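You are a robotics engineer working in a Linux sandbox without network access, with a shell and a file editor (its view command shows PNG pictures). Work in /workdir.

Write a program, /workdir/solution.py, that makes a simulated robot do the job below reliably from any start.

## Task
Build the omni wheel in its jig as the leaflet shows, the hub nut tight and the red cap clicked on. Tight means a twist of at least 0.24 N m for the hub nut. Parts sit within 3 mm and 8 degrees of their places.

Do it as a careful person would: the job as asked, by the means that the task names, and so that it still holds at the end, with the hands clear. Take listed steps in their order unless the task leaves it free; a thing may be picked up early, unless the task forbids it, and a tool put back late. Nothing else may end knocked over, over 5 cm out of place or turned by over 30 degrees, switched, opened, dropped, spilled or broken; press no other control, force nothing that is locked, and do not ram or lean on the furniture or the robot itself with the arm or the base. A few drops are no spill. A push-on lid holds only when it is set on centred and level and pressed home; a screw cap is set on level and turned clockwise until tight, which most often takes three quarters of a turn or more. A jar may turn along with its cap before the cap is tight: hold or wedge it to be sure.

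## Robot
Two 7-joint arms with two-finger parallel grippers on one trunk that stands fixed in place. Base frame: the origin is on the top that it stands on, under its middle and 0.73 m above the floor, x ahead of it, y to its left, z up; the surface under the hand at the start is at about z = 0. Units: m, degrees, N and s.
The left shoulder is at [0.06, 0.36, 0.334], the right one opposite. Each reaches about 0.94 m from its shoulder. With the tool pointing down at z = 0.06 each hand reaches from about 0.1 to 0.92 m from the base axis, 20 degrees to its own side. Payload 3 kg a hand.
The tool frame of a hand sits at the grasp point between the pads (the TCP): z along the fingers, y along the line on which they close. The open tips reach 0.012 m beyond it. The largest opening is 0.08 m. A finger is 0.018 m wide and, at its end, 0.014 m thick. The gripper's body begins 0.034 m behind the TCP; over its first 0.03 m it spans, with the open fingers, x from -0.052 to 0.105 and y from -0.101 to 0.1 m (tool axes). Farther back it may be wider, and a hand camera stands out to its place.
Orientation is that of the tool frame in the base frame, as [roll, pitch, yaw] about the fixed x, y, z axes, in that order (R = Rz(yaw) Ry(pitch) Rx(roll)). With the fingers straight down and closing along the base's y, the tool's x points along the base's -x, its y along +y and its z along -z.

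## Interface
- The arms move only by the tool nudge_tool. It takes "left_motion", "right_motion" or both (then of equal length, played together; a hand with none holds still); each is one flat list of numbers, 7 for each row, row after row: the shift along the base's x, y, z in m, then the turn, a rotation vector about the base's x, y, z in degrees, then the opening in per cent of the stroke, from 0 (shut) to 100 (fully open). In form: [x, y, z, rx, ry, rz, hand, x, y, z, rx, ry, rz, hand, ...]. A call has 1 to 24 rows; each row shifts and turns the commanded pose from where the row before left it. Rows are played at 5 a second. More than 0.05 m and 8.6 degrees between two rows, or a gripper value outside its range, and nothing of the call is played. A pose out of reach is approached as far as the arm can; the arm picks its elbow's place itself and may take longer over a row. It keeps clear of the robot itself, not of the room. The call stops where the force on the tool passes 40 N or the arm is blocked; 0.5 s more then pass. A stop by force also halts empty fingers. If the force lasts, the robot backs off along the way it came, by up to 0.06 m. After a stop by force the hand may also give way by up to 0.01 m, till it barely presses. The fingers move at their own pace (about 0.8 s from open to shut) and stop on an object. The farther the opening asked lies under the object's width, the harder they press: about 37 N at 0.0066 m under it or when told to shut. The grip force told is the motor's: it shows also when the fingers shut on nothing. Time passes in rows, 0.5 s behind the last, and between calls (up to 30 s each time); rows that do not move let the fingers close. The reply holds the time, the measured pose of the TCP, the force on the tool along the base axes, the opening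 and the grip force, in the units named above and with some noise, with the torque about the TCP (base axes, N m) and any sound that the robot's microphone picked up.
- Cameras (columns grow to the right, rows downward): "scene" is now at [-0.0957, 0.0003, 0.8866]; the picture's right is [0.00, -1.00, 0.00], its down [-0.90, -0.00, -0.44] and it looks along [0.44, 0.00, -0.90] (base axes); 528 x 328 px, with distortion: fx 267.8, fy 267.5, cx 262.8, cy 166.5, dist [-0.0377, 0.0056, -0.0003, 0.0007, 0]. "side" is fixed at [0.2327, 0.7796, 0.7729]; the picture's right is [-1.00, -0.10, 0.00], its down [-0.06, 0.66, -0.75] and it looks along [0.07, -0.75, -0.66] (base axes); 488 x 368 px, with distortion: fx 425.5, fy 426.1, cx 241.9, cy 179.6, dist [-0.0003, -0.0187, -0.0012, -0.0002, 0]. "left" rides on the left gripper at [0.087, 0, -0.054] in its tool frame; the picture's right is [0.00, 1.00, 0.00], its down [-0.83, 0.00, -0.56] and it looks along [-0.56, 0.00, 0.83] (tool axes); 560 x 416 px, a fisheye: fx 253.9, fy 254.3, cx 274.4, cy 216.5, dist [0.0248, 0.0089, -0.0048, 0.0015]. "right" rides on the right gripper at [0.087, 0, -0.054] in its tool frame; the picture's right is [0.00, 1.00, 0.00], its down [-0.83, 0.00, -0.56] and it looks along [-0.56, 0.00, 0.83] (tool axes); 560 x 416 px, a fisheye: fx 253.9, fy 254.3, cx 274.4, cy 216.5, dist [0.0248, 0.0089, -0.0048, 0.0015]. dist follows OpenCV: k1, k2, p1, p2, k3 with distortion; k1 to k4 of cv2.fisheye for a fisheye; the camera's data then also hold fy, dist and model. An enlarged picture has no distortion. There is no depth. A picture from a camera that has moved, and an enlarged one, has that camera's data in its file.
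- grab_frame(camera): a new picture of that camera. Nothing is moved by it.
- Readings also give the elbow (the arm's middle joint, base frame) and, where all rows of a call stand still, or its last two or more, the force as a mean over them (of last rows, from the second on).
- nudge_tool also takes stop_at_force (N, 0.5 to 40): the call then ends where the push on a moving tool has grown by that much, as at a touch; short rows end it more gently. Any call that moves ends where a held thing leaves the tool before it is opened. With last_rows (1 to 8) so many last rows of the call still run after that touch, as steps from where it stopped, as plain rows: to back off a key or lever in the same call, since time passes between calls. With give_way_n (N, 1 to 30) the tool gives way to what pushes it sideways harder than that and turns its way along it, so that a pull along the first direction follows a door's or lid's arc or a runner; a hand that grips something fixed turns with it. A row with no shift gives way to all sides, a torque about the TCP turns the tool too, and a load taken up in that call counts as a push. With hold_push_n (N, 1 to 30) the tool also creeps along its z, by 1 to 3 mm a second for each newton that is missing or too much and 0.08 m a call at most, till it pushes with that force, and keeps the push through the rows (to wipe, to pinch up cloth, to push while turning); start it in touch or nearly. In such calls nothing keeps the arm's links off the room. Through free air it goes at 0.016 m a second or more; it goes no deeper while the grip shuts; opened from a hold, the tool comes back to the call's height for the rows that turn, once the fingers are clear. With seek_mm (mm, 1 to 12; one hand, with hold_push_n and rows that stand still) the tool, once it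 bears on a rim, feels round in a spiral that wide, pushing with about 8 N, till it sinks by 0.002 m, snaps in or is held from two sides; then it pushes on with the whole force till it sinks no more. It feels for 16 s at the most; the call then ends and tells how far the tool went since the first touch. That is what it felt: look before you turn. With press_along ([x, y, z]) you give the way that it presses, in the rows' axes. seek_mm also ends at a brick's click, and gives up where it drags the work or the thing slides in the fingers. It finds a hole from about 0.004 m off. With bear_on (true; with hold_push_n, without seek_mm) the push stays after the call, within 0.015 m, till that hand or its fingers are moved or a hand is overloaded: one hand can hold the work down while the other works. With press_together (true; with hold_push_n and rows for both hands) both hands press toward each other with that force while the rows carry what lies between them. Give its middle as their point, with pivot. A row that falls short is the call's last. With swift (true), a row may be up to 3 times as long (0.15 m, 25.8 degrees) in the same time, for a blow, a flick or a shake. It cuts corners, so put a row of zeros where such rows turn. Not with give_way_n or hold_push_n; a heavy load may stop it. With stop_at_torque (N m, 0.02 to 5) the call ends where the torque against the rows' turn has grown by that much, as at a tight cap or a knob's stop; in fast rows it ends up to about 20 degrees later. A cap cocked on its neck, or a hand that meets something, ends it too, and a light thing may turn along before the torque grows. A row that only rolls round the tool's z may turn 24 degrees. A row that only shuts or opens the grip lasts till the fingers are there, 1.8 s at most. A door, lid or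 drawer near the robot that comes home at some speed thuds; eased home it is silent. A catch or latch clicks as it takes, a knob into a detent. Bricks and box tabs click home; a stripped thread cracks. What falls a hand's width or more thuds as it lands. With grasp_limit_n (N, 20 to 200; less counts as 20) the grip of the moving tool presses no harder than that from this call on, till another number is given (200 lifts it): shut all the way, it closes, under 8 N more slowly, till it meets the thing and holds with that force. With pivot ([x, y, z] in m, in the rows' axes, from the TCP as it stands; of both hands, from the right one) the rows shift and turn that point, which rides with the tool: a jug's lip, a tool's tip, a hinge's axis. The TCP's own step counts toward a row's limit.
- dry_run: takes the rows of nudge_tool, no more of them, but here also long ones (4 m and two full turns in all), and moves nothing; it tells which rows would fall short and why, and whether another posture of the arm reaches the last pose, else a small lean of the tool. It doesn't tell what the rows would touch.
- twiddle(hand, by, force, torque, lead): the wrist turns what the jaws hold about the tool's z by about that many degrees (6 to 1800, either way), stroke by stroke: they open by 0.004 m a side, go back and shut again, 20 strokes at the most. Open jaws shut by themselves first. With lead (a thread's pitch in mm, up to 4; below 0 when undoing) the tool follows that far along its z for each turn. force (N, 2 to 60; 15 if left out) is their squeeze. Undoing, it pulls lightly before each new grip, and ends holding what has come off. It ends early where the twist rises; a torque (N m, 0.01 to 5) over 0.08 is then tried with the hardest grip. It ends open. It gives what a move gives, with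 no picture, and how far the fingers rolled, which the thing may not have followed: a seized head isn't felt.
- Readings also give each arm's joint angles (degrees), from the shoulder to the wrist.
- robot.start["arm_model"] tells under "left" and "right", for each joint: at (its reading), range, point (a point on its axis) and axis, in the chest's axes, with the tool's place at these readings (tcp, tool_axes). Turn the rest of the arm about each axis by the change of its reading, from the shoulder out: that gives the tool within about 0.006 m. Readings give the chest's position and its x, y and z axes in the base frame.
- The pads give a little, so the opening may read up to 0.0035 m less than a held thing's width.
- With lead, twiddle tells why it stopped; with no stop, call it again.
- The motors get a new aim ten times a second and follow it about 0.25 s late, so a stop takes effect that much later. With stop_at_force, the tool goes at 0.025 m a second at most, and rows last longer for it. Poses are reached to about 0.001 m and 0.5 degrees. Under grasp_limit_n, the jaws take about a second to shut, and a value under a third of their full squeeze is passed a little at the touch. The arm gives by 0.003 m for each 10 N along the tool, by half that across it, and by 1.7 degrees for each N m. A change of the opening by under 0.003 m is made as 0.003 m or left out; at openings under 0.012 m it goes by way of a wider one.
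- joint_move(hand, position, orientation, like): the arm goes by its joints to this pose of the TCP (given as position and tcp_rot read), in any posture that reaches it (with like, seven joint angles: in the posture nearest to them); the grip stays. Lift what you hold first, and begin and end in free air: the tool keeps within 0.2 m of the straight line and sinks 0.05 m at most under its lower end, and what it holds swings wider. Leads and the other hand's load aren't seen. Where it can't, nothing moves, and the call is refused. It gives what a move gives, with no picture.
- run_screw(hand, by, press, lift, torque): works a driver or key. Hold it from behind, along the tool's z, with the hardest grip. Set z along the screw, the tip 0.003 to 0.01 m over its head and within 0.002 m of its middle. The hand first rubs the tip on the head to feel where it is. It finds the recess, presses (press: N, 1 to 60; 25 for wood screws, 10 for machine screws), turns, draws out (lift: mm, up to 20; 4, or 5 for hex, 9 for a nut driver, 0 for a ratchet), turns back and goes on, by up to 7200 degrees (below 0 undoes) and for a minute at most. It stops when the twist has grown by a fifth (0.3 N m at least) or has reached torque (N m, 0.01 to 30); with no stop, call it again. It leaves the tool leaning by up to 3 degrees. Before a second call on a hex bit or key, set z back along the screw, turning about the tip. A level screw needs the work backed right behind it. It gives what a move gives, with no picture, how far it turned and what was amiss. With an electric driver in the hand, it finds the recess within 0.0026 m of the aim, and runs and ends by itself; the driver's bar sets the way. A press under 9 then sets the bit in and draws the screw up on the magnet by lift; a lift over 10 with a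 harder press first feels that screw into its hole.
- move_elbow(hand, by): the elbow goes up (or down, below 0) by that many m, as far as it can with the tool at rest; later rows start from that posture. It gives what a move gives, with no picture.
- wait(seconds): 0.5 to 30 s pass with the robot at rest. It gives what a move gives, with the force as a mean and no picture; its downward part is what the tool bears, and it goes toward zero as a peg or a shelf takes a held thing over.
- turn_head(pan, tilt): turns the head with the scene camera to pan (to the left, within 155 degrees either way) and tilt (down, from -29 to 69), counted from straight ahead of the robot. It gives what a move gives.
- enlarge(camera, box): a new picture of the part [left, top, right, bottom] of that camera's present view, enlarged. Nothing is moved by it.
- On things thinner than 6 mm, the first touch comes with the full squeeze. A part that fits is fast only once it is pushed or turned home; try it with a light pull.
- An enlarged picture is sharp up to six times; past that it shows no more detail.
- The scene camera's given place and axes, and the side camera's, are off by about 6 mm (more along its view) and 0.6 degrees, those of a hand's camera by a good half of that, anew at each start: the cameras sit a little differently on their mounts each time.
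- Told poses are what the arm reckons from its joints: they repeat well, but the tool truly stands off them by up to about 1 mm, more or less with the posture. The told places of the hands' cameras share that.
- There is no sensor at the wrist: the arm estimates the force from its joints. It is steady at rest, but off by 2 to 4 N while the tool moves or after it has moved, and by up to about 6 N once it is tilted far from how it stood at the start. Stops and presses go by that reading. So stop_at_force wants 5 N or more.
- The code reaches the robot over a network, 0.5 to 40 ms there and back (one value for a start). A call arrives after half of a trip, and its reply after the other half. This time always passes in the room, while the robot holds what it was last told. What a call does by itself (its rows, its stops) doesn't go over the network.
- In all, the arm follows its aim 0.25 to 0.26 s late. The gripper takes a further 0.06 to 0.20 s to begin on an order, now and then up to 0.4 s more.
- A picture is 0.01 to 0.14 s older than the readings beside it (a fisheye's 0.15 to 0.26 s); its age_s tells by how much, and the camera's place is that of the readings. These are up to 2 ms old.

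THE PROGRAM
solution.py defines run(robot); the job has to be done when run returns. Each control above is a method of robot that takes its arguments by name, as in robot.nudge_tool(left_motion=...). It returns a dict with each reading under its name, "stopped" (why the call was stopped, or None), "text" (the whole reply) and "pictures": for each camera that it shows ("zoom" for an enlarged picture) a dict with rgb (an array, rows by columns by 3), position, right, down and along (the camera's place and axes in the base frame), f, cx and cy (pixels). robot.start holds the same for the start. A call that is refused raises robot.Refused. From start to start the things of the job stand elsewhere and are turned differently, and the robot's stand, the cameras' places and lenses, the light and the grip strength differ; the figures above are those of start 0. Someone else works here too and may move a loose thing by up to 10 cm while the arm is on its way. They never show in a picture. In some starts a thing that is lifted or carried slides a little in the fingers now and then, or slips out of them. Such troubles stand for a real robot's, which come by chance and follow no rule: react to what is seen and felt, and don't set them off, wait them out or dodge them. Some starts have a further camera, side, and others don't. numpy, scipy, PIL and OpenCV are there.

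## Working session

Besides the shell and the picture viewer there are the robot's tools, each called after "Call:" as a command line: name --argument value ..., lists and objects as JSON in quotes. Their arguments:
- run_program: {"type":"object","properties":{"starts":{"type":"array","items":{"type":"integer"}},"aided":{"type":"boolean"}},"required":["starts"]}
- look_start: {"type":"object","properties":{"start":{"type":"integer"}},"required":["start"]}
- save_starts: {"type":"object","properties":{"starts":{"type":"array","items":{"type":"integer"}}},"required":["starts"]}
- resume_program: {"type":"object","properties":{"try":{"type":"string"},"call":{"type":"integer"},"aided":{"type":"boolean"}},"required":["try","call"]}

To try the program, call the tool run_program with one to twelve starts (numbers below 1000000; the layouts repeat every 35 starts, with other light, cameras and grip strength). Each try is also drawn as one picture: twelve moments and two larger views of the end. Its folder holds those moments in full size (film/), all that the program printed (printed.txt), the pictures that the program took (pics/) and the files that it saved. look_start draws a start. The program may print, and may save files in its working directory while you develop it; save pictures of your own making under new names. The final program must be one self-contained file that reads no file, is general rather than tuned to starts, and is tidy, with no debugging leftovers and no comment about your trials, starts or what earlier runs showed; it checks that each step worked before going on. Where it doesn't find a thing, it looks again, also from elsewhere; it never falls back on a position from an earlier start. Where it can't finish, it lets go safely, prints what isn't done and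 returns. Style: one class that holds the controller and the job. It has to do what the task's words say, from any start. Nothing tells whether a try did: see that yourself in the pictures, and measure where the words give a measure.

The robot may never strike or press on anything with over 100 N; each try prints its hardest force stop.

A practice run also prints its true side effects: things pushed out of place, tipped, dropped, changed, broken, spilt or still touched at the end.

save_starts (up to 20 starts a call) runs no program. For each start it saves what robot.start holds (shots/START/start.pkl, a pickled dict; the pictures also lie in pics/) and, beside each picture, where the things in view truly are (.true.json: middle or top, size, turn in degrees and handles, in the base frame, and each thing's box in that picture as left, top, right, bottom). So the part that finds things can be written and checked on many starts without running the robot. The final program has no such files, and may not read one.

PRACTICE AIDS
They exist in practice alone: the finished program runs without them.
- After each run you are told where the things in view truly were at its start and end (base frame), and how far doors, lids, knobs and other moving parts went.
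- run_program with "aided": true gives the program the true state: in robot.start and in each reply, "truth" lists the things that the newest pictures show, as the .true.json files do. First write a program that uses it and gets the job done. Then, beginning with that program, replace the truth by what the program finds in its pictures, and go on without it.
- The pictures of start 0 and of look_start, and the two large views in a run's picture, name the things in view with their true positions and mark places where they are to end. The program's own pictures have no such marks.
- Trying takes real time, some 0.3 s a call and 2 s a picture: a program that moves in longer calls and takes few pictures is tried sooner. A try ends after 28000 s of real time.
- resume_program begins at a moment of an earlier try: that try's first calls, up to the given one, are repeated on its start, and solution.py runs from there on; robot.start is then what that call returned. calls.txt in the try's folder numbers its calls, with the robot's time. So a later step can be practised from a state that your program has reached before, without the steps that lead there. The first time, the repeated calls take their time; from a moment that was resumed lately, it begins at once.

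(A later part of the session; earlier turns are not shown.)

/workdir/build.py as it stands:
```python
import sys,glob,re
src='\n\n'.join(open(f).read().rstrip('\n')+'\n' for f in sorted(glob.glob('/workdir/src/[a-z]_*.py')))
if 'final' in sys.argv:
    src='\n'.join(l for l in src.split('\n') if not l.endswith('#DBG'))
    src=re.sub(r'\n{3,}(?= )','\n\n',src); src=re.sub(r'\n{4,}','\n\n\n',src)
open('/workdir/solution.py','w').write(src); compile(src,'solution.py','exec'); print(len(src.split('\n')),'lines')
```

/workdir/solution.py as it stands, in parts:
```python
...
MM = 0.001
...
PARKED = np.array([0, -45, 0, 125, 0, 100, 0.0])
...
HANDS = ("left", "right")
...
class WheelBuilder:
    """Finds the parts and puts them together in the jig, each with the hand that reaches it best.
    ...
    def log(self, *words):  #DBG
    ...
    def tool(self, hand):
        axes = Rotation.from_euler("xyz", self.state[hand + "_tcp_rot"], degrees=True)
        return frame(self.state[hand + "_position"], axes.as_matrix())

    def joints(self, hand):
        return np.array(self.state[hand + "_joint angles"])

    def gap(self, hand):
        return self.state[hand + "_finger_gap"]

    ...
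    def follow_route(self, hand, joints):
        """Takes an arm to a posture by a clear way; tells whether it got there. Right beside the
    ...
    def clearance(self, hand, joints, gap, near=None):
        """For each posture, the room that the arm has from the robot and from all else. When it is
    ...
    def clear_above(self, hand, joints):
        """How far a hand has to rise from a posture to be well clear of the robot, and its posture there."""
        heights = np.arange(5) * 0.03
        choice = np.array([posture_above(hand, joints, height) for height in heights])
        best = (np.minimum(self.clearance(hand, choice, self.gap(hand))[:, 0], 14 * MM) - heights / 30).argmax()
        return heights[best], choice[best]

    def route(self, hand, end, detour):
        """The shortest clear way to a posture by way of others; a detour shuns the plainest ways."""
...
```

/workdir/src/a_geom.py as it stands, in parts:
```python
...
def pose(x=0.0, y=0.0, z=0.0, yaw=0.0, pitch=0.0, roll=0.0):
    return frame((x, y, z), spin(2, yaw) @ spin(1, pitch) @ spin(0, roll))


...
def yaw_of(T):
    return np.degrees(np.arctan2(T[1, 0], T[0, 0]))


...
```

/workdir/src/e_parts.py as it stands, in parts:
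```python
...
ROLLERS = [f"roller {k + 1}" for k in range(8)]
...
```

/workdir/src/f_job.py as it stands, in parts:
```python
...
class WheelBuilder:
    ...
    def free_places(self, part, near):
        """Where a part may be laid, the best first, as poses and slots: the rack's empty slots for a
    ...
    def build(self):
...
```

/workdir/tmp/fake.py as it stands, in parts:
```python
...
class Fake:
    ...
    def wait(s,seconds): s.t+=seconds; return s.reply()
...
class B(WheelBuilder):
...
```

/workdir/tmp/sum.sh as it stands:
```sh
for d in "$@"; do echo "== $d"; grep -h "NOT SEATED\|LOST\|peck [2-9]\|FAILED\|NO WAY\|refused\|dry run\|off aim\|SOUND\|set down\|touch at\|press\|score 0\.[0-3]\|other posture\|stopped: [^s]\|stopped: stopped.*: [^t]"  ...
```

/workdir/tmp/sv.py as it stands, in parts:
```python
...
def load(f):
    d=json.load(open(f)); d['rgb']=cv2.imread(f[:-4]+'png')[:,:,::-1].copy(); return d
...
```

Call:
run_program --starts '[214,240]'

```text
start 214: the program ran to its end; ended at 1025 s after 767 calls; force stops 0; side effects: none; picture: runs/034_start214/film.png
truly, at the start (base frame, m): wheel hub middle [0.131, -0.245, 0.046], turned 166.0 degrees; roller carrier middle [0.182, 0.109, 0.008], turned -166.0 degrees; wheel roller middle [0.278, -0.305, 0.02], turned -103.0 degrees; wheel roller middle [0.266, -0.355, 0.02], turned -103.0 degrees; wheel roller middle [0.254, -0.406, 0.02], turned -103.0 degrees; wheel roller middle [0.242, -0.456, 0.02], turned -103.0 degrees; carrier cover middle [0.341, 0.06, 0.01], turned -168.0 degrees; roller carrier middle [0.217, 0.251, 0.008], turned 24.0 degrees; wheel roller middle [0.352, -0.322, 0.02], turned -103.0 degrees; wheel roller middle [0.34, -0.373, 0.02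], turned -103.0 degrees; wheel roller middle [0.328, -0.423, 0.02], turned -103.0 degrees; wheel roller middle [0.316, -0.474, 0.02], turned -103.0 degrees; carrier cover middle [0.376, 0.206, 0.01], turned 152.0 degrees; hub nut middle [0.16, -0.155, 0.011], turned -156.0 degrees; hub cap middle [0.415, -0.376, 0.007], turned -91.0 degrees; wheel leaflet middle [0.588, -0.151, 0.133], turned -86.0 degrees
truly, at the end (base frame, m): wheel hub middle [0.28, -0.15, 0.054], turned 179.0 degrees; roller carrier middle [0.28, -0.15, 0.026], turned 91.0 degrees; wheel roller middle [0.281, -0.192, 0.031], turned -88.0 degrees; wheel roller middle [0.279, -0.108, 0.031], turned -89.0 degrees; wheel roller middle [0.308, -0.18, 0.066], turned 133.0 degrees; wheel roller middle [0.249, -0.179, 0.066], turned 43.0 degrees; carrier cover middle [0.28, -0.15, 0.044], turned -179.0 degrees; roller carrier middle [0.28, -0.15, 0.062], turned -47.0 degrees; wheel roller middle [0.238, -0.151, 0.031], turned -179.0 degrees; wheel roller middle [0.322, -0.149, 0.031], turned 1.0 degrees; wheel roller middle [0.31, -0.122, 0.066], turned -137.0 degrees; wheel roller middle [0.251, -0.12, 0.066], turned 134.0 degrees; carrier cover middle [0.28, -0.15, 0.08], turned 133.0 degrees; hub nut middle [0.28, -0.15, 0.1], turned 117.0 degrees; hub cap middle [0.28, -0.15, 0.11], turned -81.0 degrees
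The wheel is built; the nut bore a twist of 0.47 N m.

start 240: the program ran to its end; ended at 803 s after 548 calls; force stops 0; side effects: none; picture: runs/034_start240/film.png
truly, at the start (base frame, m): wheel hub middle [0.363, -0.063, 0.046], turned 94.0 degrees; roller carrier middle [0.059, 0.14, 0.008], turned 143.0 degrees; wheel roller middle [0.197, -0.115, 0.02], turned -83.0 degrees; wheel roller middle [0.203, -0.167, 0.02], turned -83.0 degrees; wheel roller middle [0.209, -0.218, 0.02], turned -83.0 degrees; wheel roller middle [0.215, -0.27, 0.02], turned -83.0 degrees; carrier cover middle [0.296, 0.242, 0.01], turned 115.0 degrees; roller carrier middle [0.282, 0.474, 0.008], turned 130.0 degrees; wheel roller middle [0.272, -0.106, 0.02], turned -83.0 degrees; wheel roller middle [0.278, -0.158, 0.02], turned -83.0 degrees; wheel roller middle [0.284, -0.209, 0.02], turned -83.0 degrees; wheel roller middle [0.29, -0.261, 0.02], turned -83.0 degrees; carrier cover middle [0.467, 0.378, 0.01], turned 123.0 degrees; hub nut middle [0.174, 0.133, 0.011], turned 96.0 degrees; hub cap middle [0.322, -0.35, 0.007], turned -117.0 degrees; second right window handle middle [0.879, -0.259, 0.447], turned to 0.0 degrees (shut 0.0, open 90.0)
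truly, at the end (base frame, m): wheel hub middle [0.28, 0.05, 0.054], turned 89.0 degrees; roller carrier middle [0.28, 0.05, 0.026], turned 89.0 degrees; wheel roller middle [0.322, 0.05, 0.031], turned -1.0 degrees; wheel roller middle [0.281, 0.092, 0.031], turned -91.0 degrees; wheel roller middle [0.251, 0.081, 0.066], turned -46.0 degrees; wheel roller middle [0.25, 0.021, 0.066], turned 43.0 degrees; carrier cover middle [0.28, 0.05, 0.044], turned 89.0 degrees; roller carrier middle [0.28, 0.05, 0.062], turned -137.0 degrees; wheel roller middle [0.238, 0.051, 0.031], turned -1.0 degrees; wheel roller middle [0.279, 0.009, 0.031], turned -91.0 degrees; wheel roller middle [0.308, 0.02, 0.066], turned -47.0 degrees; wheel roller middle [0.31, 0.079, 0.066], turned -137.0 degrees; carrier cover middle [0.28, 0.05, 0.08], turned 43.0 degrees; hub nut middle [0.28, 0.05, 0.1], turned 57.0 degrees; hub cap middle [0.28, 0.05, 0.11], turned -102.0 degrees
truly, parts that move: second right window handle turns from 0 (shut) to 90 (open) degrees: 0 at the start, 0 to 0 on the way, 0 at the end
The wheel is built; the nut bore a twist of 0.45 N m.
```

```bash
cd /workdir && bash tmp/sum.sh runs/034_start214 runs/034_start240 | cut -c1-200; grep -n "pick\|set down\|shift" runs/034_start214/log.txt | cut -c1-170
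```

```text
== runs/034_start214
  85.7      dry run: left hand would fall short: row 3, 4 (row 3: the arm would meet the robot's body; short by 0.009 m and 0.0 degrees; no clear posture reaches the last
 117.5    peck 2 height 8.24 err [-0 0.9] [0.5 2.1 0]
 121.6    peck 3 height 8.22 err [0.1 1.2] [0.9 0.9 -2]
 126.3    peck 4 height 2.15 err [0.1 1.2] [-0.4 1.1 2.2]
 369.9    peck 2 height 33.15 err [-0.7 0.4] [1 -1.8 -1.1]
 373.9    peck 3 height 32.84 err [-0 0.1] [-1.1 -1.6 0.1]
 377.8    peck 4 height 33.03 err [0.6 0.3] [-1.4 -1.2 0.2]
 381.6    peck 5 height 32.53 err [-0.6 -0.1] [0.2 -1.2 -0.8]
 385.4    peck 6 height 33.24 err [0.5 0.2] [-1.8 -0.6 0.8]
 389.3    peck 7 height 32.02 err [-0.2 1.1] [-2.5 -0.9 -2.5]
 393.1    peck 8 height 32.81 err [-0.6 0.8] [-0.9 -1.1 -0.7]
 396.7    peck 9 height 34.53 err [0.2 1.9] [-1.2 -0.5 0.2]
 460.2      dry run: left hand would fall short: row 3, 4 (row 3: the arm would meet the robot's body; short by 0.008 m and 0.0 degrees; no clear posture reaches the last
 473.9      dry run: left hand would fall short: row 1, 2, 3 (row 1: the arm would meet the robot's body; short by 0.02 m and 0.0 degrees; no clear posture reaches the la
 538.7      dry run: left hand would fall short: row 1, 2, 3, 4 (row 1: the arm would meet the robot's body; short by 0.015 m and 0.0 degrees; no clear posture reaches th
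 567.6      refused right [-62.8 12.7 8.3 156.2 -150.5 -27.8 -159.3] [-37.1 4.3 7.3 158.7 -112.4 -7.2 -119.7] it found no way there; nothing moved
 567.6      refused right [-62.8 12.7 8.3 156.2 -150.5 -27.8 -159.3] [-32 2.9 17.4 147.9 -117.2 -7.1 -111.9] it found no way there; nothing moved
 567.6      refused right [-62.8 12.7 8.3 156.2 -150.5 -27.8 -159.3] [-32.3 0.4 5 156.7 -104.8 5.1 -111.2] it found no way there; nothing moved
 567.6      refused right [-62.8 12.7 8.3 156.2 -150.5 -27.8 -159.3] [-45.1 1.2 2.1 157.5 -119.9 6.5 -130.9] it found no way there; nothing moved
 567.6      refused right [-62.8 12.7 8.3 156.2 -150.5 -27.8 -159.3] [-26.9 1 9.5 159.9 -102.3 14.7 -91.5] it found no way there; nothing moved
 567.6      NO WAY right [-62.8 12.7 8.3 156.2 -150.5 -27.8 -159.3] [39.9 -20.9 4.3 166.2 2.1 54.7 -0.9]
 567.6 set down roller 5 (341.5 -373.1 20.3 | 0.0 0.0 76.5) [8.8 -8 -8.6 170.3 -44.3 30.3 -35] 1.44
 567.6      refused right [-62.8 12.7 8.3 156.2 -150.5 -27.8 -159.3] [-38.9 5.8 2.7 160.9 -115.1 -8.4 -117.9] it found no way there; nothing moved
 567.6      refused right [-62.8 12.7 8.3 156.2 -150.5 -27.8 -159.3] [-52.2 -0.9 2.4 162.6 -109.2 -4.1 -124.7] it found no way there; nothing moved
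 567.6      refused right [-62.8 12.7 8.3 156.2 -150.5 -27.8 -159.3] [-55.2 11.3 -1.1 152.3 -126.4 2.7 -117.3] it found no way there; nothing moved
 567.6      refused right [-62.8 12.7 8.3 156.2 -150.5 -27.8 -159.3] [-39.5 4.7 3.5 161.1 -114 -7.7 -118.9] it found no way there; nothing moved
 703.6    see nut (164.9 -154.5 0.4 | 0.0 -0.0 -29.7) off [4.4 3.2 0.1 0 0 -0] score 0.14 cover 1.00
 708.6    see nut (171.0 -144.0 0.4 | 0.0 -0.0 0.3) off [11.5 11 0 -0 0 0] score 0.12 cover 1.00
 739.3 set down nut (180.0 -20.0 0.0 | 0.0 0.0 0.0) [49.7 12.6 18.2 147.3 21.2 34.8 -146] 0.42
 777.6    touch at 9.00 [0 0.1 1.4]
 953.5      stopped: the twist at the wrist rose to the torque asked for
1017.3      SOUND heard: snap snap
1017.3    press -0.39 [-0.8 0.6 1.1]
== runs/034_start240
 117.7      stopped: (177.8 77.3 157.2 | 169.5 1.9 29.0) stopped (right hand): the held thing left the tool; the commanded pose is now the measured one
 117.7 LOST blue carrier (177.8 77.3 157.2 | 169.5 1.9 29.0)
 121.1      other posture right [61.8 3.2 -0 144 0 32.8 -118.2] [49.8 3.2 11.8 144 -1 32.8 -117.6]
 170.4      other posture right [66.4 0.6 -0 147.4 0 32 -113] [55.1 0.6 11.3 147.6 -0.2 31.6 -112.6]
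 492.6      stopped: (417.0 188.2 129.7 | -179.9 -0.4 84.1) stopped (left hand): the held thing left the tool; the commanded pose is now the measured one
 492.6      SOUND heard: thud thud
 492.6 LOST yellow cover (417.0 188.2 129.7 | -179.9 -0.4 84.1)
 556.8    touch at 9.06 [-0.4 -3.8 3]
 731.1      stopped: the twist at the wrist rose to the torque asked for
 796.5      SOUND heard: snap snap
 796.5    press -0.32 [-5.4 5.2 28.1]
25:  72.5 pick hub left (132.6 -245.9 68.4 | 180.0 20.0 74.3) [59.7 25.3 22.1 127.1 -1.3 11.3 -26] 4.68
28:  86.5 pick hub left (131.1 -245.3 69.5 | -180.0 -35.0 -104.6) [45.7 31.2 30.1 131.6 -30.6 -9.6 -185] 6.24
54: 132.1 pick blue carrier left (182.1 106.5 15.0 | 180.0 0.0 103.8) [36.7 17.4 35.3 147.3 150.9 -20.8 -158] 4.81
67: 173.3 pick roller 4 left (351.4 -321.0 35.3 | -180.0 -0.0 76.8) [66.8 50.9 0 76.4 -0 52.7 -36.3] 0.81
81: 205.0 pick roller 8 left (277.9 -305.3 34.7 | 180.0 0.1 76.3) [67.4 43.5 5.3 90.2 -5 46.4 -29] 1.02
93: 238.8 pick roller 3 left (339.5 -374.0 34.8 | 180.0 0.1 76.2) [69.1 62.5 0.1 55.1 -0.1 62.3 -34.7] 0.80
105: 270.8 pick roller 7 left (266.3 -355.8 37.0 | 180.0 20.1 76.2) [58.9 46.5 16.1 93 -0.4 25 -35] 2.59
118: 301.6 pick blue cover left (340.1 58.6 23.5 | -180.0 0.0 102.0) [47.1 9.1 -0 153.8 0 17.2 -30.9] 1.37
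130: 331.4 pick yellow carrier right (217.1 247.9 15.0 | 180.0 -0.0 -66.5) [70.9 35.1 4.7 109.3 -4.6 35.8 -35] 6.46
176: 411.9 pick roller 2 left (327.7 -424.5 37.3 | 180.0 20.1 76.1) [61.4 63.2 13.6 60.5 0.1 40.9 -38] 3.17
188: 451.1 pick roller 5 left (241.8 -457.0 37.1 | 179.9 20.1 76.1) [61.2 67.3 26.2 57.3 -19.1 41.9 -23] 4.26
193: 460.9 pick roller 6 left (254.9 -406.2 35.0 | 179.9 0.1 76.1) [59.5 69.5 34 50 -34.3 68.2 -17] 4.38
198: 474.7 pick roller 1 right (315.7 -474.5 38.3 | 180.0 -31.9 76.1) [-34.4 -4.5 -0.6 166.5 47.9 41.5 25.8] 4.65
211: 519.6 pick roller 6 left (255.2 -406.5 37.7 | 180.0 20.1 76.4) [63.7 54 14.3 78.4 -1.4 31.4 -32] 5.53
216: 539.4 pick roller 5 right (241.8 -457.3 37.3 | 180.0 -19.9 76.1) [-64.7 12.8 10.2 156.1 -151.4 -27.4 -158] 6.44
233: 567.6 set down roller 5 (341.5 -373.1 20.3 | 0.0 0.0 76.5) [8.8 -8 -8.6 170.3 -44.3 30.3 -35] 1.44
249: 587.4 pick roller 5 left (341.6 -373.6 35.4 | 179.9 0.1 76.5) [69 62.6 0 54.9 -0 62.3 -34.5] 1.51
261: 626.0 pick roller 6 left (254.8 -406.6 37.8 | -179.8 -45.1 -104.0) [56.7 54.8 26.7 86.9 49.1 6 94] 6.26
274: 660.5 pick yellow cover left (374.4 203.5 23.5 | -180.0 -0.0 152.1) [26.5 2.5 -0 164.5 0 13 -1.4] 1.19
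285: 692.7 pick nut left (160.9 -156.2 14.0 | 180.0 0.0 150.3) [78.9 23 -0 131.7 0 25.3 49.2] 0.56
289: 704.8 pick nut left (159.5 -155.1 14.3 | 180.0 0.0 150.3) [79.1 22.7 -0 132 0 25.2 49.3] 0.51
295: 716.3 pick nut left (96.2 -188.0 16.4 | -180.0 20.0 60.0) [53.6 28.2 29.1 136.8 -1.1 3 -41] 7.11
299: 739.3 set down nut (180.0 -20.0 0.0 | 0.0 0.0 0.0) [49.7 12.6 18.2 147.3 21.2 34.8 -146] 0.42
302: 754.3 pick nut left (180.0 -20.0 14.0 | 180.0 0.0 -30.1) [70.9 9.6 1.3 155.8 -0.9 14.6 -137] 0.76
327: 983.3 pick cap right (413.5 -374.5 15.0 | -180.0 0.0 -179.7) [-2.3 4.8 0 163.7 -0 11.4 -2.6] 4.95
```

```bash
cd /workdir && cat tmp/fake.py; cat tmp/sub.py; cat tmp/all.sh; sed -n 1,60p runs/034_start240/log.txt | cut -c1-180 | grep -v "hits"
```

```text
"""kinematic fake: python3 tmp/fake.py layouts... [move=N]"""
import sys,pickle,time,glob,os,copy
os.chdir('/workdir')
for f in sorted(glob.glob('/workdir/src/[a-z]_*.py')): exec(open(f).read())
LAY=pickle.load(open('tmp/layouts.pkl','rb'))
LAY[22].setdefault('nut',pose(.13,-.49))
os.makedirs('/tmp/fk',exist_ok=True); os.chdir('/tmp/fk')
class Fake:
    class Refused(Exception): pass
    def __init__(s,lay):
        s.start=pickle.load(open(f'/workdir/shots/{lay}/start.pkl','rb')); s.q={h:np.array(s.start[h+'_joint angles']) for h in HANDS}; s.g={h:.08 for h in HANDS}; s.t=0
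        s.T=make_things(); s.P=dict(LAY[lay]); s.held={h:None for h in HANDS}; s.notes=[]
        for n in ROLLERS: s.P[n]=s.P['rack']@s.T[n].slot
        s.start={**s.start,**s.reply()}
    def reply(s,**k):
        d=dict(time=s.t,stopped=None,text='every row is in reach')
        for h in HANDS:
            T=forward(h,s.q[h])[0]
            if s.held[h] and s.held[h][0]=='rack':
                for n in ROLLERS:
                    if s.P[n][2,3]<.022: s.P[n]=T@s.held[h][1]@inverse(s.P['rack'])@s.P[n]
            if s.held[h]: s.P[s.held[h][0]]=T@s.held[h][1]
            d.update({h+'_position':T[:3,3],h+'_tcp_rot':Rotation.from_matrix(T[:3,:3]).as_euler('xyz',degrees=True),h+'_joint angles':s.q[h],h+'_finger_gap':s.g[h],h+'_gripper_force':0.,h+'_force':[0,0,0.],h+'_ft_torque':[0,0,0.]})
        d.update(k); return d
    def wait(s,seconds): s.t+=seconds; return s.reply()
    def turn_head(s,**k): return s.reply()
    def grab_frame(s,**k): return s.reply()
    def dry_run(s,**k): return s.reply()
    def joint_move(s,hand,position,orientation,like): s.t+=1+np.abs(s.q[hand]-like).max()/60; s.q[hand]=np.array(like); return s.reply()
    def nudge_tool(s,left_motion=None,right_motion=None,**k):
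        h='left' if left_motion else 'right'; R=np.reshape(left_motion or right_motion,(-1,7)); T=forward(h,s.q[h])[0]
        for r in R:
            T=frame(T[:3,3]+r[:3],Rotation.from_rotvec(r[3:6],degrees=True).as_matrix()@T[:3,:3]); s.t+=.2
            if np.abs(r[:6]).max()>1e-6:
                C=np.concatenate([postures(h,T),solve_arm(h,T,s.q[h][6]+np.linspace(-3,3,13)).reshape(-1,7)]); C=C[((C>LOWEST)&(C<HIGHEST)).all(1)]
                c=np.abs(C-s.q[h]).max(1) if len(C) else np.array([999])
                if c.min()>25: s.notes.append('jump%d@%s'%(c.min(),T[:3,3].round(2)))
                if len(C): s.q[h]=C[c.argmin()]
        s.t+=.5; o=R[-1,6]*.0008
        if s.held[h] and o>s.g[h]:
            n=s.held[h][0]; s.held[h]=None; s.P[n]=raised(s.P[n],-s.fall(n))
        if not s.held[h]:
            s.g[h]=o
            if o==0:
                for n,t in s.T.items():
                    for g in getattr(t,'grips',[])+getattr(t,'movers',[]):
                        if any(is_within(L@g.pose,T,spread(3,3,3,4,4,16 if not t.shape.period else 4)) for L in likenesses(t.shape,s.P[n])):
                            s.held[h]=(n,inverse(T)@s.P[n]); s.g[h]=g.width-.001
        return s.reply()
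    def fall(s,n): return getattr(s.T[n],'let_go',0) if s.P[n][2,3]>.02 else 0
def solve_mount(S,g): return np.zeros(6),g,4
class B(WheelBuilder):
    def dump(s,k): pass
    def log(s,*w):
        if w[0] in('pick','set down','FAILED','fit'): s.ev.append(w)
        if w[0]=='FAILED': print(w,file=sys.stderr)
        if VERB: WheelBuilder.log(s,*w)
    def measure(s,hand,thing,prior,span,sigma):
        box=box_round(s.view(hand),carry(prior,thing.shape.points),4*MM+span[:3].max())
        if box is None: raise RuntimeError('not facing '+thing.name)
        p=nearest_likeness(thing.shape,s.robot.P[thing.name],prior); ok=apart(p,prior)<span[:3].max()*1.5+.002
        return Record(pose=p if ok else prior,score=.8 if ok else .1,cover=1,information=None,picture=Record(tool=s.tool(hand),camera=pose()))
    def survey(s,wanted):
        s.park()
        for n in wanted: s.put(s.things[n],s.robot.P[n]); s.things[n].belief=1
        return []
    def screw_on(s,hand,goal): s.glide(hand,goal); s.let_go(hand); s.twist=1
    def see_home(s,hand,part,seat,c): part.pose=seat; return True
    def press_on(s,hand,goal): s.glide(hand,goal); s.let_go(hand); return True
    def set_down(s,hand): return WheelBuilder.set_down(s,hand)
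def shove(F,rng):
    n=rng.choice([n for n in F.P if n not in ROLLERS+['jig','leaflet','rack']])
    for k in range(200):
        a=rng.uniform(0,360); p=pose(*(rng.uniform(.05,.1)*spin(2,a)[:2,0]))@F.P[n]; pts=carry(p,F.T[n].shape.points)
        if from_trunk(pts).min()>-.01 and p[0,3]>0 and all(F.T[m].shape.distance(carry(inverse(q),pts)).min()>.008 for m,q in F.P.items() if m!=n):
            F.P[n]=p; return f'{n}->{p[:2,3].round(2)}'
VERB='v' in sys.argv
if __name__=='__main__':
  for a in sys.argv[1:]:
    if not a.isdigit(): continue
    t0=time.process_time(); F=Fake(int(a)%35); mv=''
    if int(a)>=35: rng=np.random.default_rng(int(a)); mv=[shove(F,rng) for k in range(3)]
    b=B(F); b.ev=[]
    import io,contextlib
    with contextlib.redirect_stdout(io.StringIO()) as o: b.build()
    print(a,'%.0fs cpu%.0f'%(F.t,time.process_time()-t0),o.getvalue()[:75].strip(),mv,[(e[0][0],e[1],e[2][0] if e[0]!='set down' else '',round(float(e[-1]),1)) for e in b.ev if e[0]=='set down' or e[0]!='FAILED' and e[-1]>3.5],F.notes,flush=True)
def sub(f,*pairs):
    f='/workdir/src/'+f
    s=open(f).read()
    for a,b in zip(pairs[::2],pairs[1::2]):
        assert a in s,(f,a); s=s.replace(a,b)
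    open(f,'w').write(s)
def cut(f,a,b,new):
    f='/workdir/src/'+f
    s=open(f).read(); i=s.index(a); j=s.index(b,i+1) if b else len(s)
    open(f,'w').write(s[:i]+new+s[j:])
cd /workdir; a=$1; b=$2
(python3 tmp/fake.py $(seq $a 2 $b) > tmp/f0.txt 2>&1 &  python3 tmp/fake.py $(seq $((a+1)) 2 $b) > tmp/f1.txt 2>&1; wait)
sort -n tmp/f0.txt tmp/f1.txt | sed "s/The wheel is built./OK/; s/[',]//g; s/carrier/ca/g; s/cover/co/g; s/yellow /y/g; s/blue /b/g; s/roller /r/g; s/\[\]//g"
  27.5    see jig (278.7 52.8 -1.5 | 0.1 -0.0 -0.1) off [-7.3 -15.9 -1.5 0.1 -0 -0] score 0.77 cover 1.00
  31.5    see jig (276.9 49.2 -1.5 | -0.8 -0.3 0.0) off [-1.8 -3.6 -1.5 -0.8 -0.3 0.1] score 0.74 cover 1.00
  37.2    see jig (282.2 49.2 -1.5 | 0.4 0.0 -0.0) off [5.3 0.1 -1.5 0.4 0 -0] score 0.76 cover 1.00
  42.9    see jig (281.0 52.2 -0.4 | -0.2 0.2 -0.1) off [-1.2 3 -0.4 -0.2 0.2 -0] score 0.84 cover 1.00
   chi [0.8 1.8 1.2 2.3]
  42.9 calibrated left [2 -1.5 -2.4 -0 -0.2 -0.2] (279.7 50.2 0.0 | 0.0 0.0 0.0)
  55.3    see jig (280.3 49.3 1.0 | -0.4 0.6 -0.2) off [0.6 -0.9 1 -0.4 0.6 -0.2] score 0.82 cover 1.00
  59.8    see jig (280.0 49.5 1.0 | 0.1 0.2 -0.1) off [-0.3 0.2 1 0.1 0.2 0.1] score 0.79 cover 1.00
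  65.6    see jig (280.4 50.3 1.4 | -0.4 -0.3 -0.2) off [0.4 0.8 1.4 -0.4 -0.3 -0] score 0.88 cover 1.00
  69.5    see jig (280.9 49.7 1.4 | -0.5 0.6 -0.2) off [0.5 -0.6 1.4 -0.5 0.6 -0] score 0.81 cover 1.00
   chi [1.3 0.9 0.5 1.1]
  69.5 calibrated right [-1.6 -0.3 0.8 0.2 0.3 0.3] (280.3 49.8 0.0 | 0.0 0.0 -0.2)
  70.7 dump 0 rss 346
  70.7 STEP hub
  70.7 pick hub right (362.1 -63.4 66.0 | 180.0 0.0 -175.8) [48.4 2.8 -3.9 152.1 0.4 25.1 40] 0.95
  76.0    see hub (363.0 -63.1 -0.4 | 0.1 -0.0 4.1) off [1 0.2 -0.4 0.1 -0 -0.1] score 0.71 cover 1.00
  80.8    see hub (363.3 -62.9 -0.1 | 0.1 -0.0 4.3) off [0.3 0.1 0.3 0 -0 0.2] score 0.75 cover 1.00
  82.0    gap 15.70 43.70
  84.4 fit hub right (280.3 49.8 74.0 | 180.0 0.0 179.8) [61.7 10.8 -0 144.2 0 25 61.9] 0.22
  86.8    see hub (280.4 49.4 43.5 | -0.1 -0.9 -0.4) off [0.6 -0.3 0.8 0.1 -1 -0.1] score 0.74 cover 1.00
  86.8    see jig (280.2 49.9 -0.0 | 0.0 -0.1 -0.2) off [-0.1 0.1 -0 0 -0.1 -0] score 0.81 cover 0.84
  91.5      stopped: stopped in row 7 (right hand): touch
  91.5    peck 0 height 0.77 err [-0.1 0.1] [0 -1.8 1.8]
  94.7    see hub (280.3 50.0 7.8 | 0.2 -0.0 -0.1) off [0.1 0.1 -0.1 0.2 0 0.2] score 0.72 cover 0.93
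  95.8 dump 1 rss 346
  95.8 STEP blue carrier
  95.8 pick blue carrier right (59.6 139.5 15.0 | 180.0 -0.0 52.7) [32.2 35.1 53.1 133.2 -51.9 35.7 -107] 3.73
  95.8      via right (280.8 49.6 220.0 | -179.8 -1.1 179.7)
 106.3    see blue carrier (59.3 139.5 0.1 | 0.0 0.0 52.7) off [-0.2 0.2 0.1 0 0 -0] score 0.87 cover 1.00
 111.1    see blue carrier (59.4 139.4 0.1 | -0.0 -0.0 -127.4) off [-0.1 0.2 -0 -0 -0 -0] score 0.85 cover 0.93
 112.6    gap 57.40 43.40
 115.0 fit blue carrier right (280.3 50.0 69.5 | 180.0 0.0 -0.1) [61.8 3.2 -0 144 0 32.8 -118.2] 1.33
 115.0      via right (179.2 76.6 160.0 | 169.2 2.0 28.5)
 117.7      stopped: (177.8 77.3 157.2 | 169.5 1.9 29.0) stopped (right hand): the held thing left the tool; the commanded pose is now the measured one
 117.7 LOST blue carrier (177.8 77.3 157.2 | 169.5 1.9 29.0)
 117.7      via right (298.5 48.6 216.7 | 169.8 1.7 -42.1)
 121.1      other posture right [61.8 3.2 -0 144 0 32.8 -118.2] [49.8 3.2 11.8 144 -1 32.8 -117.6]
 121.1 pick blue carrier right (178.7 74.7 35.0 | 180.0 0.0 29.0) [65.4 11.5 8.6 146.8 -4.5 21.9 -131] 1.43
 125.0    see blue carrier (176.7 69.7 10.9 | 2.0 11.8 -154.0) off [4.1 3.4 -9.1 2.3 11.8 -3.2] score 0.84 cover 1.00
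 131.2    see blue carrier (176.7 69.5 10.9 | 2.0 11.8 -154.0) off [0.1 0.2 0 0 -0 -0.1] score 0.86 cover 0.93
 133.4    gap 57.00 44.30
 135.8 fit blue carrier right (280.3 50.0 69.5 | 180.0 0.0 -0.1) [61.8 3.2 -0 144 0 32.8 -118.2] 1.13
 135.8      via right (173.1 69.1 160.0 | 178.3 -11.8 26.2)
 139.2    see blue carrier (280.0 49.6 144.5 | 0.3 0.1 179.7) off [0.6 -0.2 -0.1 0.2 -0.1 -0.1] score 0.86 cover 0.79
 139.2    see hub (280.8 49.9 8.0 | 0.2 0.2 -0.9) off [0.5 -0 0.1 0.2 0.2 -0.8] score 0.63 cover 0.93
 147.3    peck 0 height 34.80 err [-0.2 -0.1] [-0.5 -0.4 1.8]
 150.3    see blue carrier (280.7 49.4 18.4 | 0.1 -0.1 179.4) off [0.2 0.6 0.3 0.3 0.1 0.3] score 0.86 cover 0.91
 151.5 dump 2 rss 346
 151.5 STEP roller 1 of the blue carrier
 151.5 pick roller 4 right (270.3 -105.4 35.3 | 180.0 0.0 -83.7) [50.5 -2.8 0 168.4 0 14.4 -45.9] 1.11
```

```bash
cd /workdir && cat > tmp/r240.py <<'EOF'
import sys; sys.argv=['x','v']
__name__='m'
exec(open('/workdir/tmp/fake.py').read())
if os.path.exists('log.txt'): os.remove('log.txt')
F=Fake(30); F.P['blue carrier']=pose(.097,.051,0,143)
print({n:(p[:2,3].round(3).tolist(),round(yaw_of(p))) for n,p in F.P.items() if n not in ROLLERS})
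b=B(F); b.ev=[]; b.to_do=b.to_do[:2]; b.build()
print(open('log.txt').read()[-3000:])
p=b.things['blue carrier']
fp=list(b.free_places(p,np.array([.1,.05,0])))
print(len(fp),[q[0][:2,3].round(2).tolist() for q in fp[::2]])
print(b.table.reshape(-1,2).round(2).tolist())
EOF
OMP_NUM_THREADS=1 timeout 500 python3 tmp/r240.py 2>&1 | cut -c1-1500
```

```text
('FAILED', RuntimeError('there is no free place for the blue carrier'), 'Traceback (most recent call last):\n  File "<string>", line 908, in build\n  File "<string>", line 884, in do_step\n  File "<string>", line 70, in set_down\n  File "<string>", line 674, in set_down\n  File "<string>", line 668, in way_to_free_place\nRuntimeError: there is no free place for the blue carrier\n')
{'hub': ([0.363, -0.063], 94), 'nut': ([0.174, 0.133], 96), 'cap': ([0.322, -0.35], -117), 'leaflet': ([0.567, -0.014], -98), 'blue carrier': ([0.097, 0.051], 143), 'yellow carrier': ([0.282, 0.474], 130), 'blue cover': ([0.296, 0.242], 115), 'yellow cover': ([0.467, 0.378], 123), 'rack': ([0.244, -0.188], -83), 'jig': ([0.271, 0.044], 0)}
Stopped: there is no free place for the blue carrier. Not done: blue carrier.
  20.4 calibrated left [0 0 0 0 0 0] (271.2 43.7 0.0 | 0.0 0.0 -0.5)
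  41.1 calibrated right [0 0 0 0 0 0] (271.2 43.7 0.0 | 0.0 0.0 -0.5)
  41.1 STEP hub
  41.1 pick hub right (363.0 -63.0 66.0 | 180.0 0.0 -176.0) [49.6 2.9 -5 151.9 0.6 25.2 40] 0.90
  46.6    gap 15.00 0.00
  49.0 fit hub right (271.2 43.7 74.0 | 180.0 0.0 179.5) [62.4 9.6 0 146 -0 24.4 62.9] 0.22
  53.8    peck 0 height -1.50 err [-0 -0] [0 0 0]
  55.6 STEP blue carrier
  55.6 pick blue carrier right (90.2 99.3 14.0 | -180.0 -0.0 -82.0) [37.4 23.3 42.9 142.2 -38.9 25.4 16] 6.71
  55.6      via right (205.6 184.2 286.9 | -175.5 15.5 -111.1)
  62.3    gap 40.00 0.00
  64.7 FAILED there is no free place for the blue carrier Traceback (most recent call last):
  File "<string>", line 908, in build
  File "<string>", line 884, in do_step
  File "<string>", line 70, in set_down
  File "<string>", line 674, in set_down
  File "<string>", line 668, in way_to_free_place
RuntimeError: there is no free place for the blue carrier

  68.0      via right (452.2 -102.7 400.0 | -158.5 -4.7 -139.6)

4 [[0.34, 0.36], [0.32, 0.36]]
[[0.5199999809265137, 0.3799999952316284], [0.5199999809265137, 0.3799999952316284], [0.5199999809265137, 0.3799999952316284], [0.5199999809265137, 0.3799999952316284], [0.5199999809265137, 0.3799999952316284], [0.5199999809265137, 0.38999998569488525], [0.5199999809265137, 0.38999998569488525], [0.5, 0.41999998688697815], [0.49000000953674316, 0.41999998688697815], [0.49000000953674316, 0.41999998688697815], [0.49000000953674316, 0.41999998688697815], [0.49000000953674316, 0.4300000071525574], [0.3100000023841858, 0.5199999809265137], [0.30000001192092896, 0.5199999809265137], [0.30000001192092896, 0.5199999809265137], [0.30000001192092896, 0.5199999809265137], [0.30000001192092896, 0.5199999809265137], [0.30000001192092896, 0.5199999809265137], [0.30000001192092896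, 0.5199999809265137], [0.30000001192092896, 0.5199999809265137], [0.30000001192092896, 0.5299999713897705], [0.28999999165534973, 0.5299999713897705], [0.28999999165534973, 0.5299999713897705], [0.28999999165534973, 0.5299999713897705], [0.28999999165534973, 0.5299999713897705], [0.28999999165534973, 0.5299999713897705], [0.28999999165534973, 0.5299999713897705], [0.28999999165534973, 0.5299999713897705], [0.2800000011920929, 0.5299999713897705], [0.2800000011920929, 0.5299999713897705], [0.2800000011920929, 0.5299999713897705], [0.2800000011920929, 0.5299999713897705], [0.2800000011920929, 0.5299999713897705], [0.2800000011920929, 0.5299999713897705], [0.2800000011920929, 0.5299999713897705], [0.2800000011920929
```

```bash
cd /workdir && sed -n 130,176p runs/034_start214/log.txt | cut -c1-170; sed -n 214,236p runs/034_start214/log.txt | cut -c1-250 | grep -v refused
```

```text
 331.4 pick yellow carrier right (217.1 247.9 15.0 | 180.0 -0.0 -66.5) [70.9 35.1 4.7 109.3 -4.6 35.8 -35] 6.46
 331.4      via left (468.8 96.9 400.0 | 178.2 -0.3 136.9)
 343.0    see yellow carrier (217.8 250.4 0.5 | -0.0 0.0 23.5) off [1.7 2 0.5 -0 0 -0] score 0.92 cover 1.00
 347.9    see yellow carrier (217.6 250.8 0.8 | 0.1 0.1 113.5) off [0.5 0 0.3 0 0.1 0] score 0.90 cover 0.93
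 349.4    gap 57.60 23.20
 351.9 fit yellow carrier right (280.0 -150.5 69.7 | 180.0 -0.1 -135.9) [43.6 -23.3 -0 172.9 0.1 30.4 -0.5] 5.69
 357.1    see yellow carrier (280.7 -150.2 144.4 | 0.2 0.2 44.0) off [0.9 -0.1 -0.7 0.1 -0.1 -0.1] score 0.92 cover 0.82
 357.1    see hub (280.2 -149.5 8.2 | 0.1 0.0 85.9) off [0.9 -0.2 -0 0 0 -3.2] score 0.48 cover 0.51
 362.2      stopped: stopped in row 5 (right hand): touch
 362.2    peck 0 height 33.15 err [0.3 -0] [0 -1.2 0.2]
 363.2    see yellow carrier (280.8 -149.5 87.1 | 0.2 0.2 41.0) off [0.2 -0.2 -0.2 0 0 -0] score 0.91 cover 0.84
 366.1      stopped: stopped in row 4 (right hand): touch
 366.1    peck 1 height 33.03 err [0.2 -0] [-0.2 -1.7 -0.7]
 367.1    see yellow carrier (280.7 -149.8 87.0 | 0.2 0.2 41.0) off [-0 -0.3 -0.1 -0 0 -0] score 0.91 cover 0.82
 369.9      stopped: stopped in row 3 (right hand): touch
 369.9    peck 2 height 33.15 err [-0.7 0.4] [1 -1.8 -1.1]
 370.9    see yellow carrier (280.2 -149.1 87.1 | 0.2 0.2 41.5) off [0.5 -0.4 -0.2 0 0 0] score 0.92 cover 0.82
 373.9      stopped: stopped in row 4 (right hand): touch
 373.9    peck 3 height 32.84 err [-0 0.1] [-1.1 -1.6 0.1]
 374.9    see yellow carrier (280.6 -150.5 87.0 | 0.2 0.2 40.1) off [-0.4 -1 0 0 -0 -0] score 0.91 cover 0.82
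 377.8      stopped: stopped in row 4 (right hand): touch
 377.8    peck 4 height 33.03 err [0.6 0.3] [-1.4 -1.2 0.2]
 378.8    see yellow carrier (281.3 -149.2 87.1 | 0.2 0.3 40.9) off [0.3 -0.3 -0.1 0 0 -0] score 0.91 cover 0.82
 381.6      stopped: stopped in row 3 (right hand): touch
 381.6    peck 5 height 32.53 err [-0.6 -0.1] [0.2 -1.2 -0.8]
 382.6    see yellow carrier (280.0 -149.7 86.8 | 0.2 0.2 41.5) off [0.2 -0.3 0.1 0 0.1 0] score 0.92 cover 0.82
 385.4      stopped: stopped in row 3 (right hand): touch
 385.4    peck 6 height 33.24 err [0.5 0.2] [-1.8 -0.6 0.8]
 386.4    see yellow carrier (281.6 -149.9 87.2 | 0.2 0.2 40.1) off [0.3 -1 -0.1 0 0 -0] score 0.92 cover 0.82
 389.3      stopped: stopped in row 3 (right hand): touch
 389.3    peck 7 height 32.02 err [-0.2 1.1] [-2.5 -0.9 -2.5]
 390.3    see yellow carrier (280.5 -148.6 86.3 | 0.1 0.2 40.7) off [0.2 -0.4 0.1 -0 -0 -0] score 0.92 cover 0.82
 393.1      stopped: stopped in row 3 (right hand): touch
 393.1    peck 8 height 32.81 err [-0.6 0.8] [-0.9 -1.1 -0.7]
 394.1    see yellow carrier (280.1 -148.8 87.1 | 0.2 0.2 41.5) off [0.3 -0.3 0.1 0 0 0] score 0.92 cover 0.82
 396.7      stopped: stopped in row 2 (right hand): touch
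 396.7    peck 9 height 34.53 err [0.2 1.9] [-1.2 -0.5 0.2]
 397.7    see yellow carrier (281.2 -148.0 88.7 | 0.2 0.1 40.2) off [0.3 -0.8 0 -0 -0 -0] score 0.91 cover 0.82
 400.5      stopped: stopped in row 3 (right hand): touch
 400.5    peck 10 height 34.52 err [-0.6 1.7] [-0.1 -0.8 1.5]
 401.5    see yellow carrier (280.3 -147.9 88.7 | 0.2 0.2 40.7) off [0.4 -0.4 -0 0 0 -0] score 0.91 cover 0.82
 407.7      stopped: stopped in row 19 (right hand): touch
 407.7    peck 11 height 0.73 err [-0.2 -0.1] [0.4 -2 -0.1]
 410.7    see yellow carrier (280.3 -150.0 54.6 | -0.1 0.3 41.8) off [-0.3 -0.4 0.4 -0.1 0.2 0.9] score 0.88 cover 0.93
 411.9 dump 8 rss 346
 411.9 STEP roller 1 of the yellow carrier
 411.9 pick roller 2 left (327.7 -424.5 37.3 | 180.0 20.1 76.1) [61.4 63.2 13.6 60.5 0.1 40.9 -38] 3.17
 537.6    see roller 6 (254.5 -406.7 19.7 | -0.0 0.1 76.3) off [0.2 -0.2 0.3 -0 0 0.2] score 0.76 cover 0.89
 538.7      dry run: left hand would fall short: row 1, 2, 3, 4 (row 1: the arm would meet the robot's body; short by 0.015 m and 0.0 degrees; no clear posture reaches the last pose from here; it does with the tool turned by [-15.0, 4.0, 0.0] degrees
 539.4 pick roller 5 right (241.8 -457.3 37.3 | 180.0 -19.9 76.1) [-64.7 12.8 10.2 156.1 -151.4 -27.4 -158] 6.44
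 541.9      via left (385.8 -194.6 228.2 | 169.0 1.3 99.9)
 558.4    see rack (298.4 -389.5 0.5 | 0.0 0.0 76.5) off [1.4 -0.7 0.9 0 -0.1 0.4] score 0.72 cover 0.92
 558.4    see roller 5 (243.2 -457.0 19.9 | -0.0 0.0 76.5) off [-0.5 -0.1 -0.4 -0 0 0.1] score 0.82 cover 0.81
 563.4    see roller 5 (242.9 -457.3 20.3 | -0.0 -0.0 -103.4) off [0.4 -0.2 0.4 -0 0 0.1] score 0.87 cover 0.87
 565.2    gap 37.00 22.70
 567.6 fit roller 5 right (249.4 -178.1 85.0 | -179.9 -20.1 -137.0) [39.9 -20.9 4.3 166.2 2.1 54.7 -0.9] 1.49
 567.6      via right (540.2 -94.6 302.3 | -164.3 -45.8 -17.6)
 567.6      via right (324.3 -264.8 228.9 | -177.3 -26.5 -131.0)
 567.6      via right (371.8 -628.7 191.2 | 135.7 -23.0 -22.2) (363.9 -299.2 206.5 | -177.9 -8.9 -117.4)
 567.6      via right (368.6 -366.5 159.1 | -171.3 -46.3 -98.0)
 567.6      NO WAY right [-62.8 12.7 8.3 156.2 -150.5 -27.8 -159.3] [39.9 -20.9 4.3 166.2 2.1 54.7 -0.9]
 567.6 set down roller 5 (341.5 -373.1 20.3 | 0.0 0.0 76.5) [8.8 -8 -8.6 170.3 -44.3 30.3 -35] 1.44
 567.6      via right (312.7 -590.9 149.6 | 171.4 -23.2 -69.3)
```

```bash
cd /workdir && python3 build.py && cat >> solution.py <<'EOF'


def run(robot):
    import pickle
    b = WheelBuilder(robot)
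    d = pickle.load(open("/workdir/runs/034_start214/state_411.9.pkl", "rb"))
    b.arms, b.scene_error, b.table = d["arms"], d["scene_error"], d["ground"]
    for n, (p, s, f) in d["things"].items():
        t = b.things[n]; t.pose, t.slot, t.fixed, t.belief = p, s, f, 1
    for hand in HANDS: b.arms[hand].aim = b.tool(hand)
    b.state = robot.wait(seconds=0.5)
    for hand in HANDS:
        b.arms[hand].aim = b.tool(hand); b.arms[hand].opening = b.gap(hand)
        b.log(hand, b.tool(hand), b.joints(hand), b.gap(hand), b.clearance(hand, b.joints(hand)[None], b.gap(hand)) / MM)
    b.log("clear above", *b.clear_above("left", b.joints("left")))
    for detour in list(range(5)) * 3:
        r = b.route("left", PARKED, detour)
        b.log("route", detour, len(r))
    b.log(b.follow_route("left", PARKED))
EOF
ls runs/034_start214/*.pkl | grep state; sed -n 322,328p runs/033_start214/calls.txt; head -3 runs/033_start214/calls.txt; ls runs/033_start214
```

```text
1739 lines
runs/034_start214/state_132.1.pkl
runs/034_start214/state_173.3.pkl
runs/034_start214/state_205.0.pkl
runs/034_start214/state_238.8.pkl
runs/034_start214/state_270.8.pkl
runs/034_start214/state_301.6.pkl
runs/034_start214/state_331.4.pkl
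runs/034_start214/state_411.9.pkl
runs/034_start214/state_451.1.pkl
runs/034_start214/state_519.6.pkl
runs/034_start214/state_626.0.pkl
runs/034_start214/state_660.5.pkl
runs/034_start214/state_692.7.pkl
runs/034_start214/state_72.5.pkl
runs/034_start214/state_983.3.pkl
322 402.4 s dry_run
323 403.1 s nudge_tool
324 405.3 s joint_move
325 406.6 s joint_move
326 406.6 s dry_run
327 413.8 s joint_move
328 415.2 s joint_move
1 2.1 s joint_move
2 3.5 s joint_move
3 4.8 s joint_move
calls.txt
film
film.png
pics
printed.txt
solution.py
```

Call:
resume_program --try "033_start214" --call 326

```text
start 214: the program ran to its end; ended at 422 s after 7 calls; force stops 0; side effects: none; picture: runs/035_start214/film.png
truly, at the start (base frame, m): wheel hub middle [0.131, -0.245, 0.046], turned 166.0 degrees; roller carrier middle [0.182, 0.109, 0.008], turned -166.0 degrees; wheel roller middle [0.278, -0.305, 0.02], turned -103.0 degrees; wheel roller middle [0.266, -0.355, 0.02], turned -103.0 degrees; wheel roller middle [0.254, -0.406, 0.02], turned -103.0 degrees; wheel roller middle [0.242, -0.456, 0.02], turned -103.0 degrees; carrier cover middle [0.341, 0.06, 0.01], turned -168.0 degrees; roller carrier middle [0.217, 0.251, 0.008], turned 24.0 degrees; wheel roller middle [0.352, -0.322, 0.02], turned -103.0 degrees; wheel roller middle [0.34, -0.373, 0.02], turned -103.0 degrees; wheel roller middle [0.328, -0.423, 0.02], turned -103.0 degrees; wheel roller middle [0.316, -0.474, 0.02], turned -103.0 degrees; carrier cover middle [0.376, 0.206, 0.01], turned 152.0 degrees; hub nut middle [0.16, -0.155, 0.011], turned -156.0 degrees; hub cap middle [0.415, -0.376, 0.007], turned -91.0 degrees; wheel leaflet middle [0.588, -0.151, 0.133],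 turned -86.0 degrees
truly, at the end (base frame, m): wheel hub middle [0.28, -0.15, 0.054], turned 179.0 degrees; roller carrier middle [0.28, -0.15, 0.026], turned 89.0 degrees; wheel roller middle [0.322, -0.151, 0.031], turned -1.0 degrees; wheel roller middle [0.282, -0.107, 0.031], turned -91.0 degrees; wheel roller middle [0.255, -0.405, 0.02], turned -103.0 degrees; wheel roller middle [0.243, -0.456, 0.02], turned -103.0 degrees; carrier cover middle [0.28, -0.15, 0.044], turned 179.0 degrees; roller carrier middle [0.28, -0.15, 0.062], turned -48.0 degrees; wheel roller middle [0.238, -0.149, 0.031], turned 179.0 degrees; wheel roller middle [0.28, -0.191, 0.031], turned -91.0 degrees; wheel roller middle [0.312, -0.122, 0.067], turned -138.0 degrees; wheel roller middle [0.316, -0.474, 0.02], turned -104.0 degrees; carrier cover middle [0.376, 0.206, 0.01], turned 152.0 degrees; hub nut middle [0.16, -0.155, 0.011], turned -156.0 degrees; hub cap middle [0.415, -0.376, 0.007], turned -91.0 degrees
truly, parts that move: second left window handle turns from 0 (shut) to 90 (open) degrees: 0 at the start, 0 to 0 on the way, 0 at the end
```

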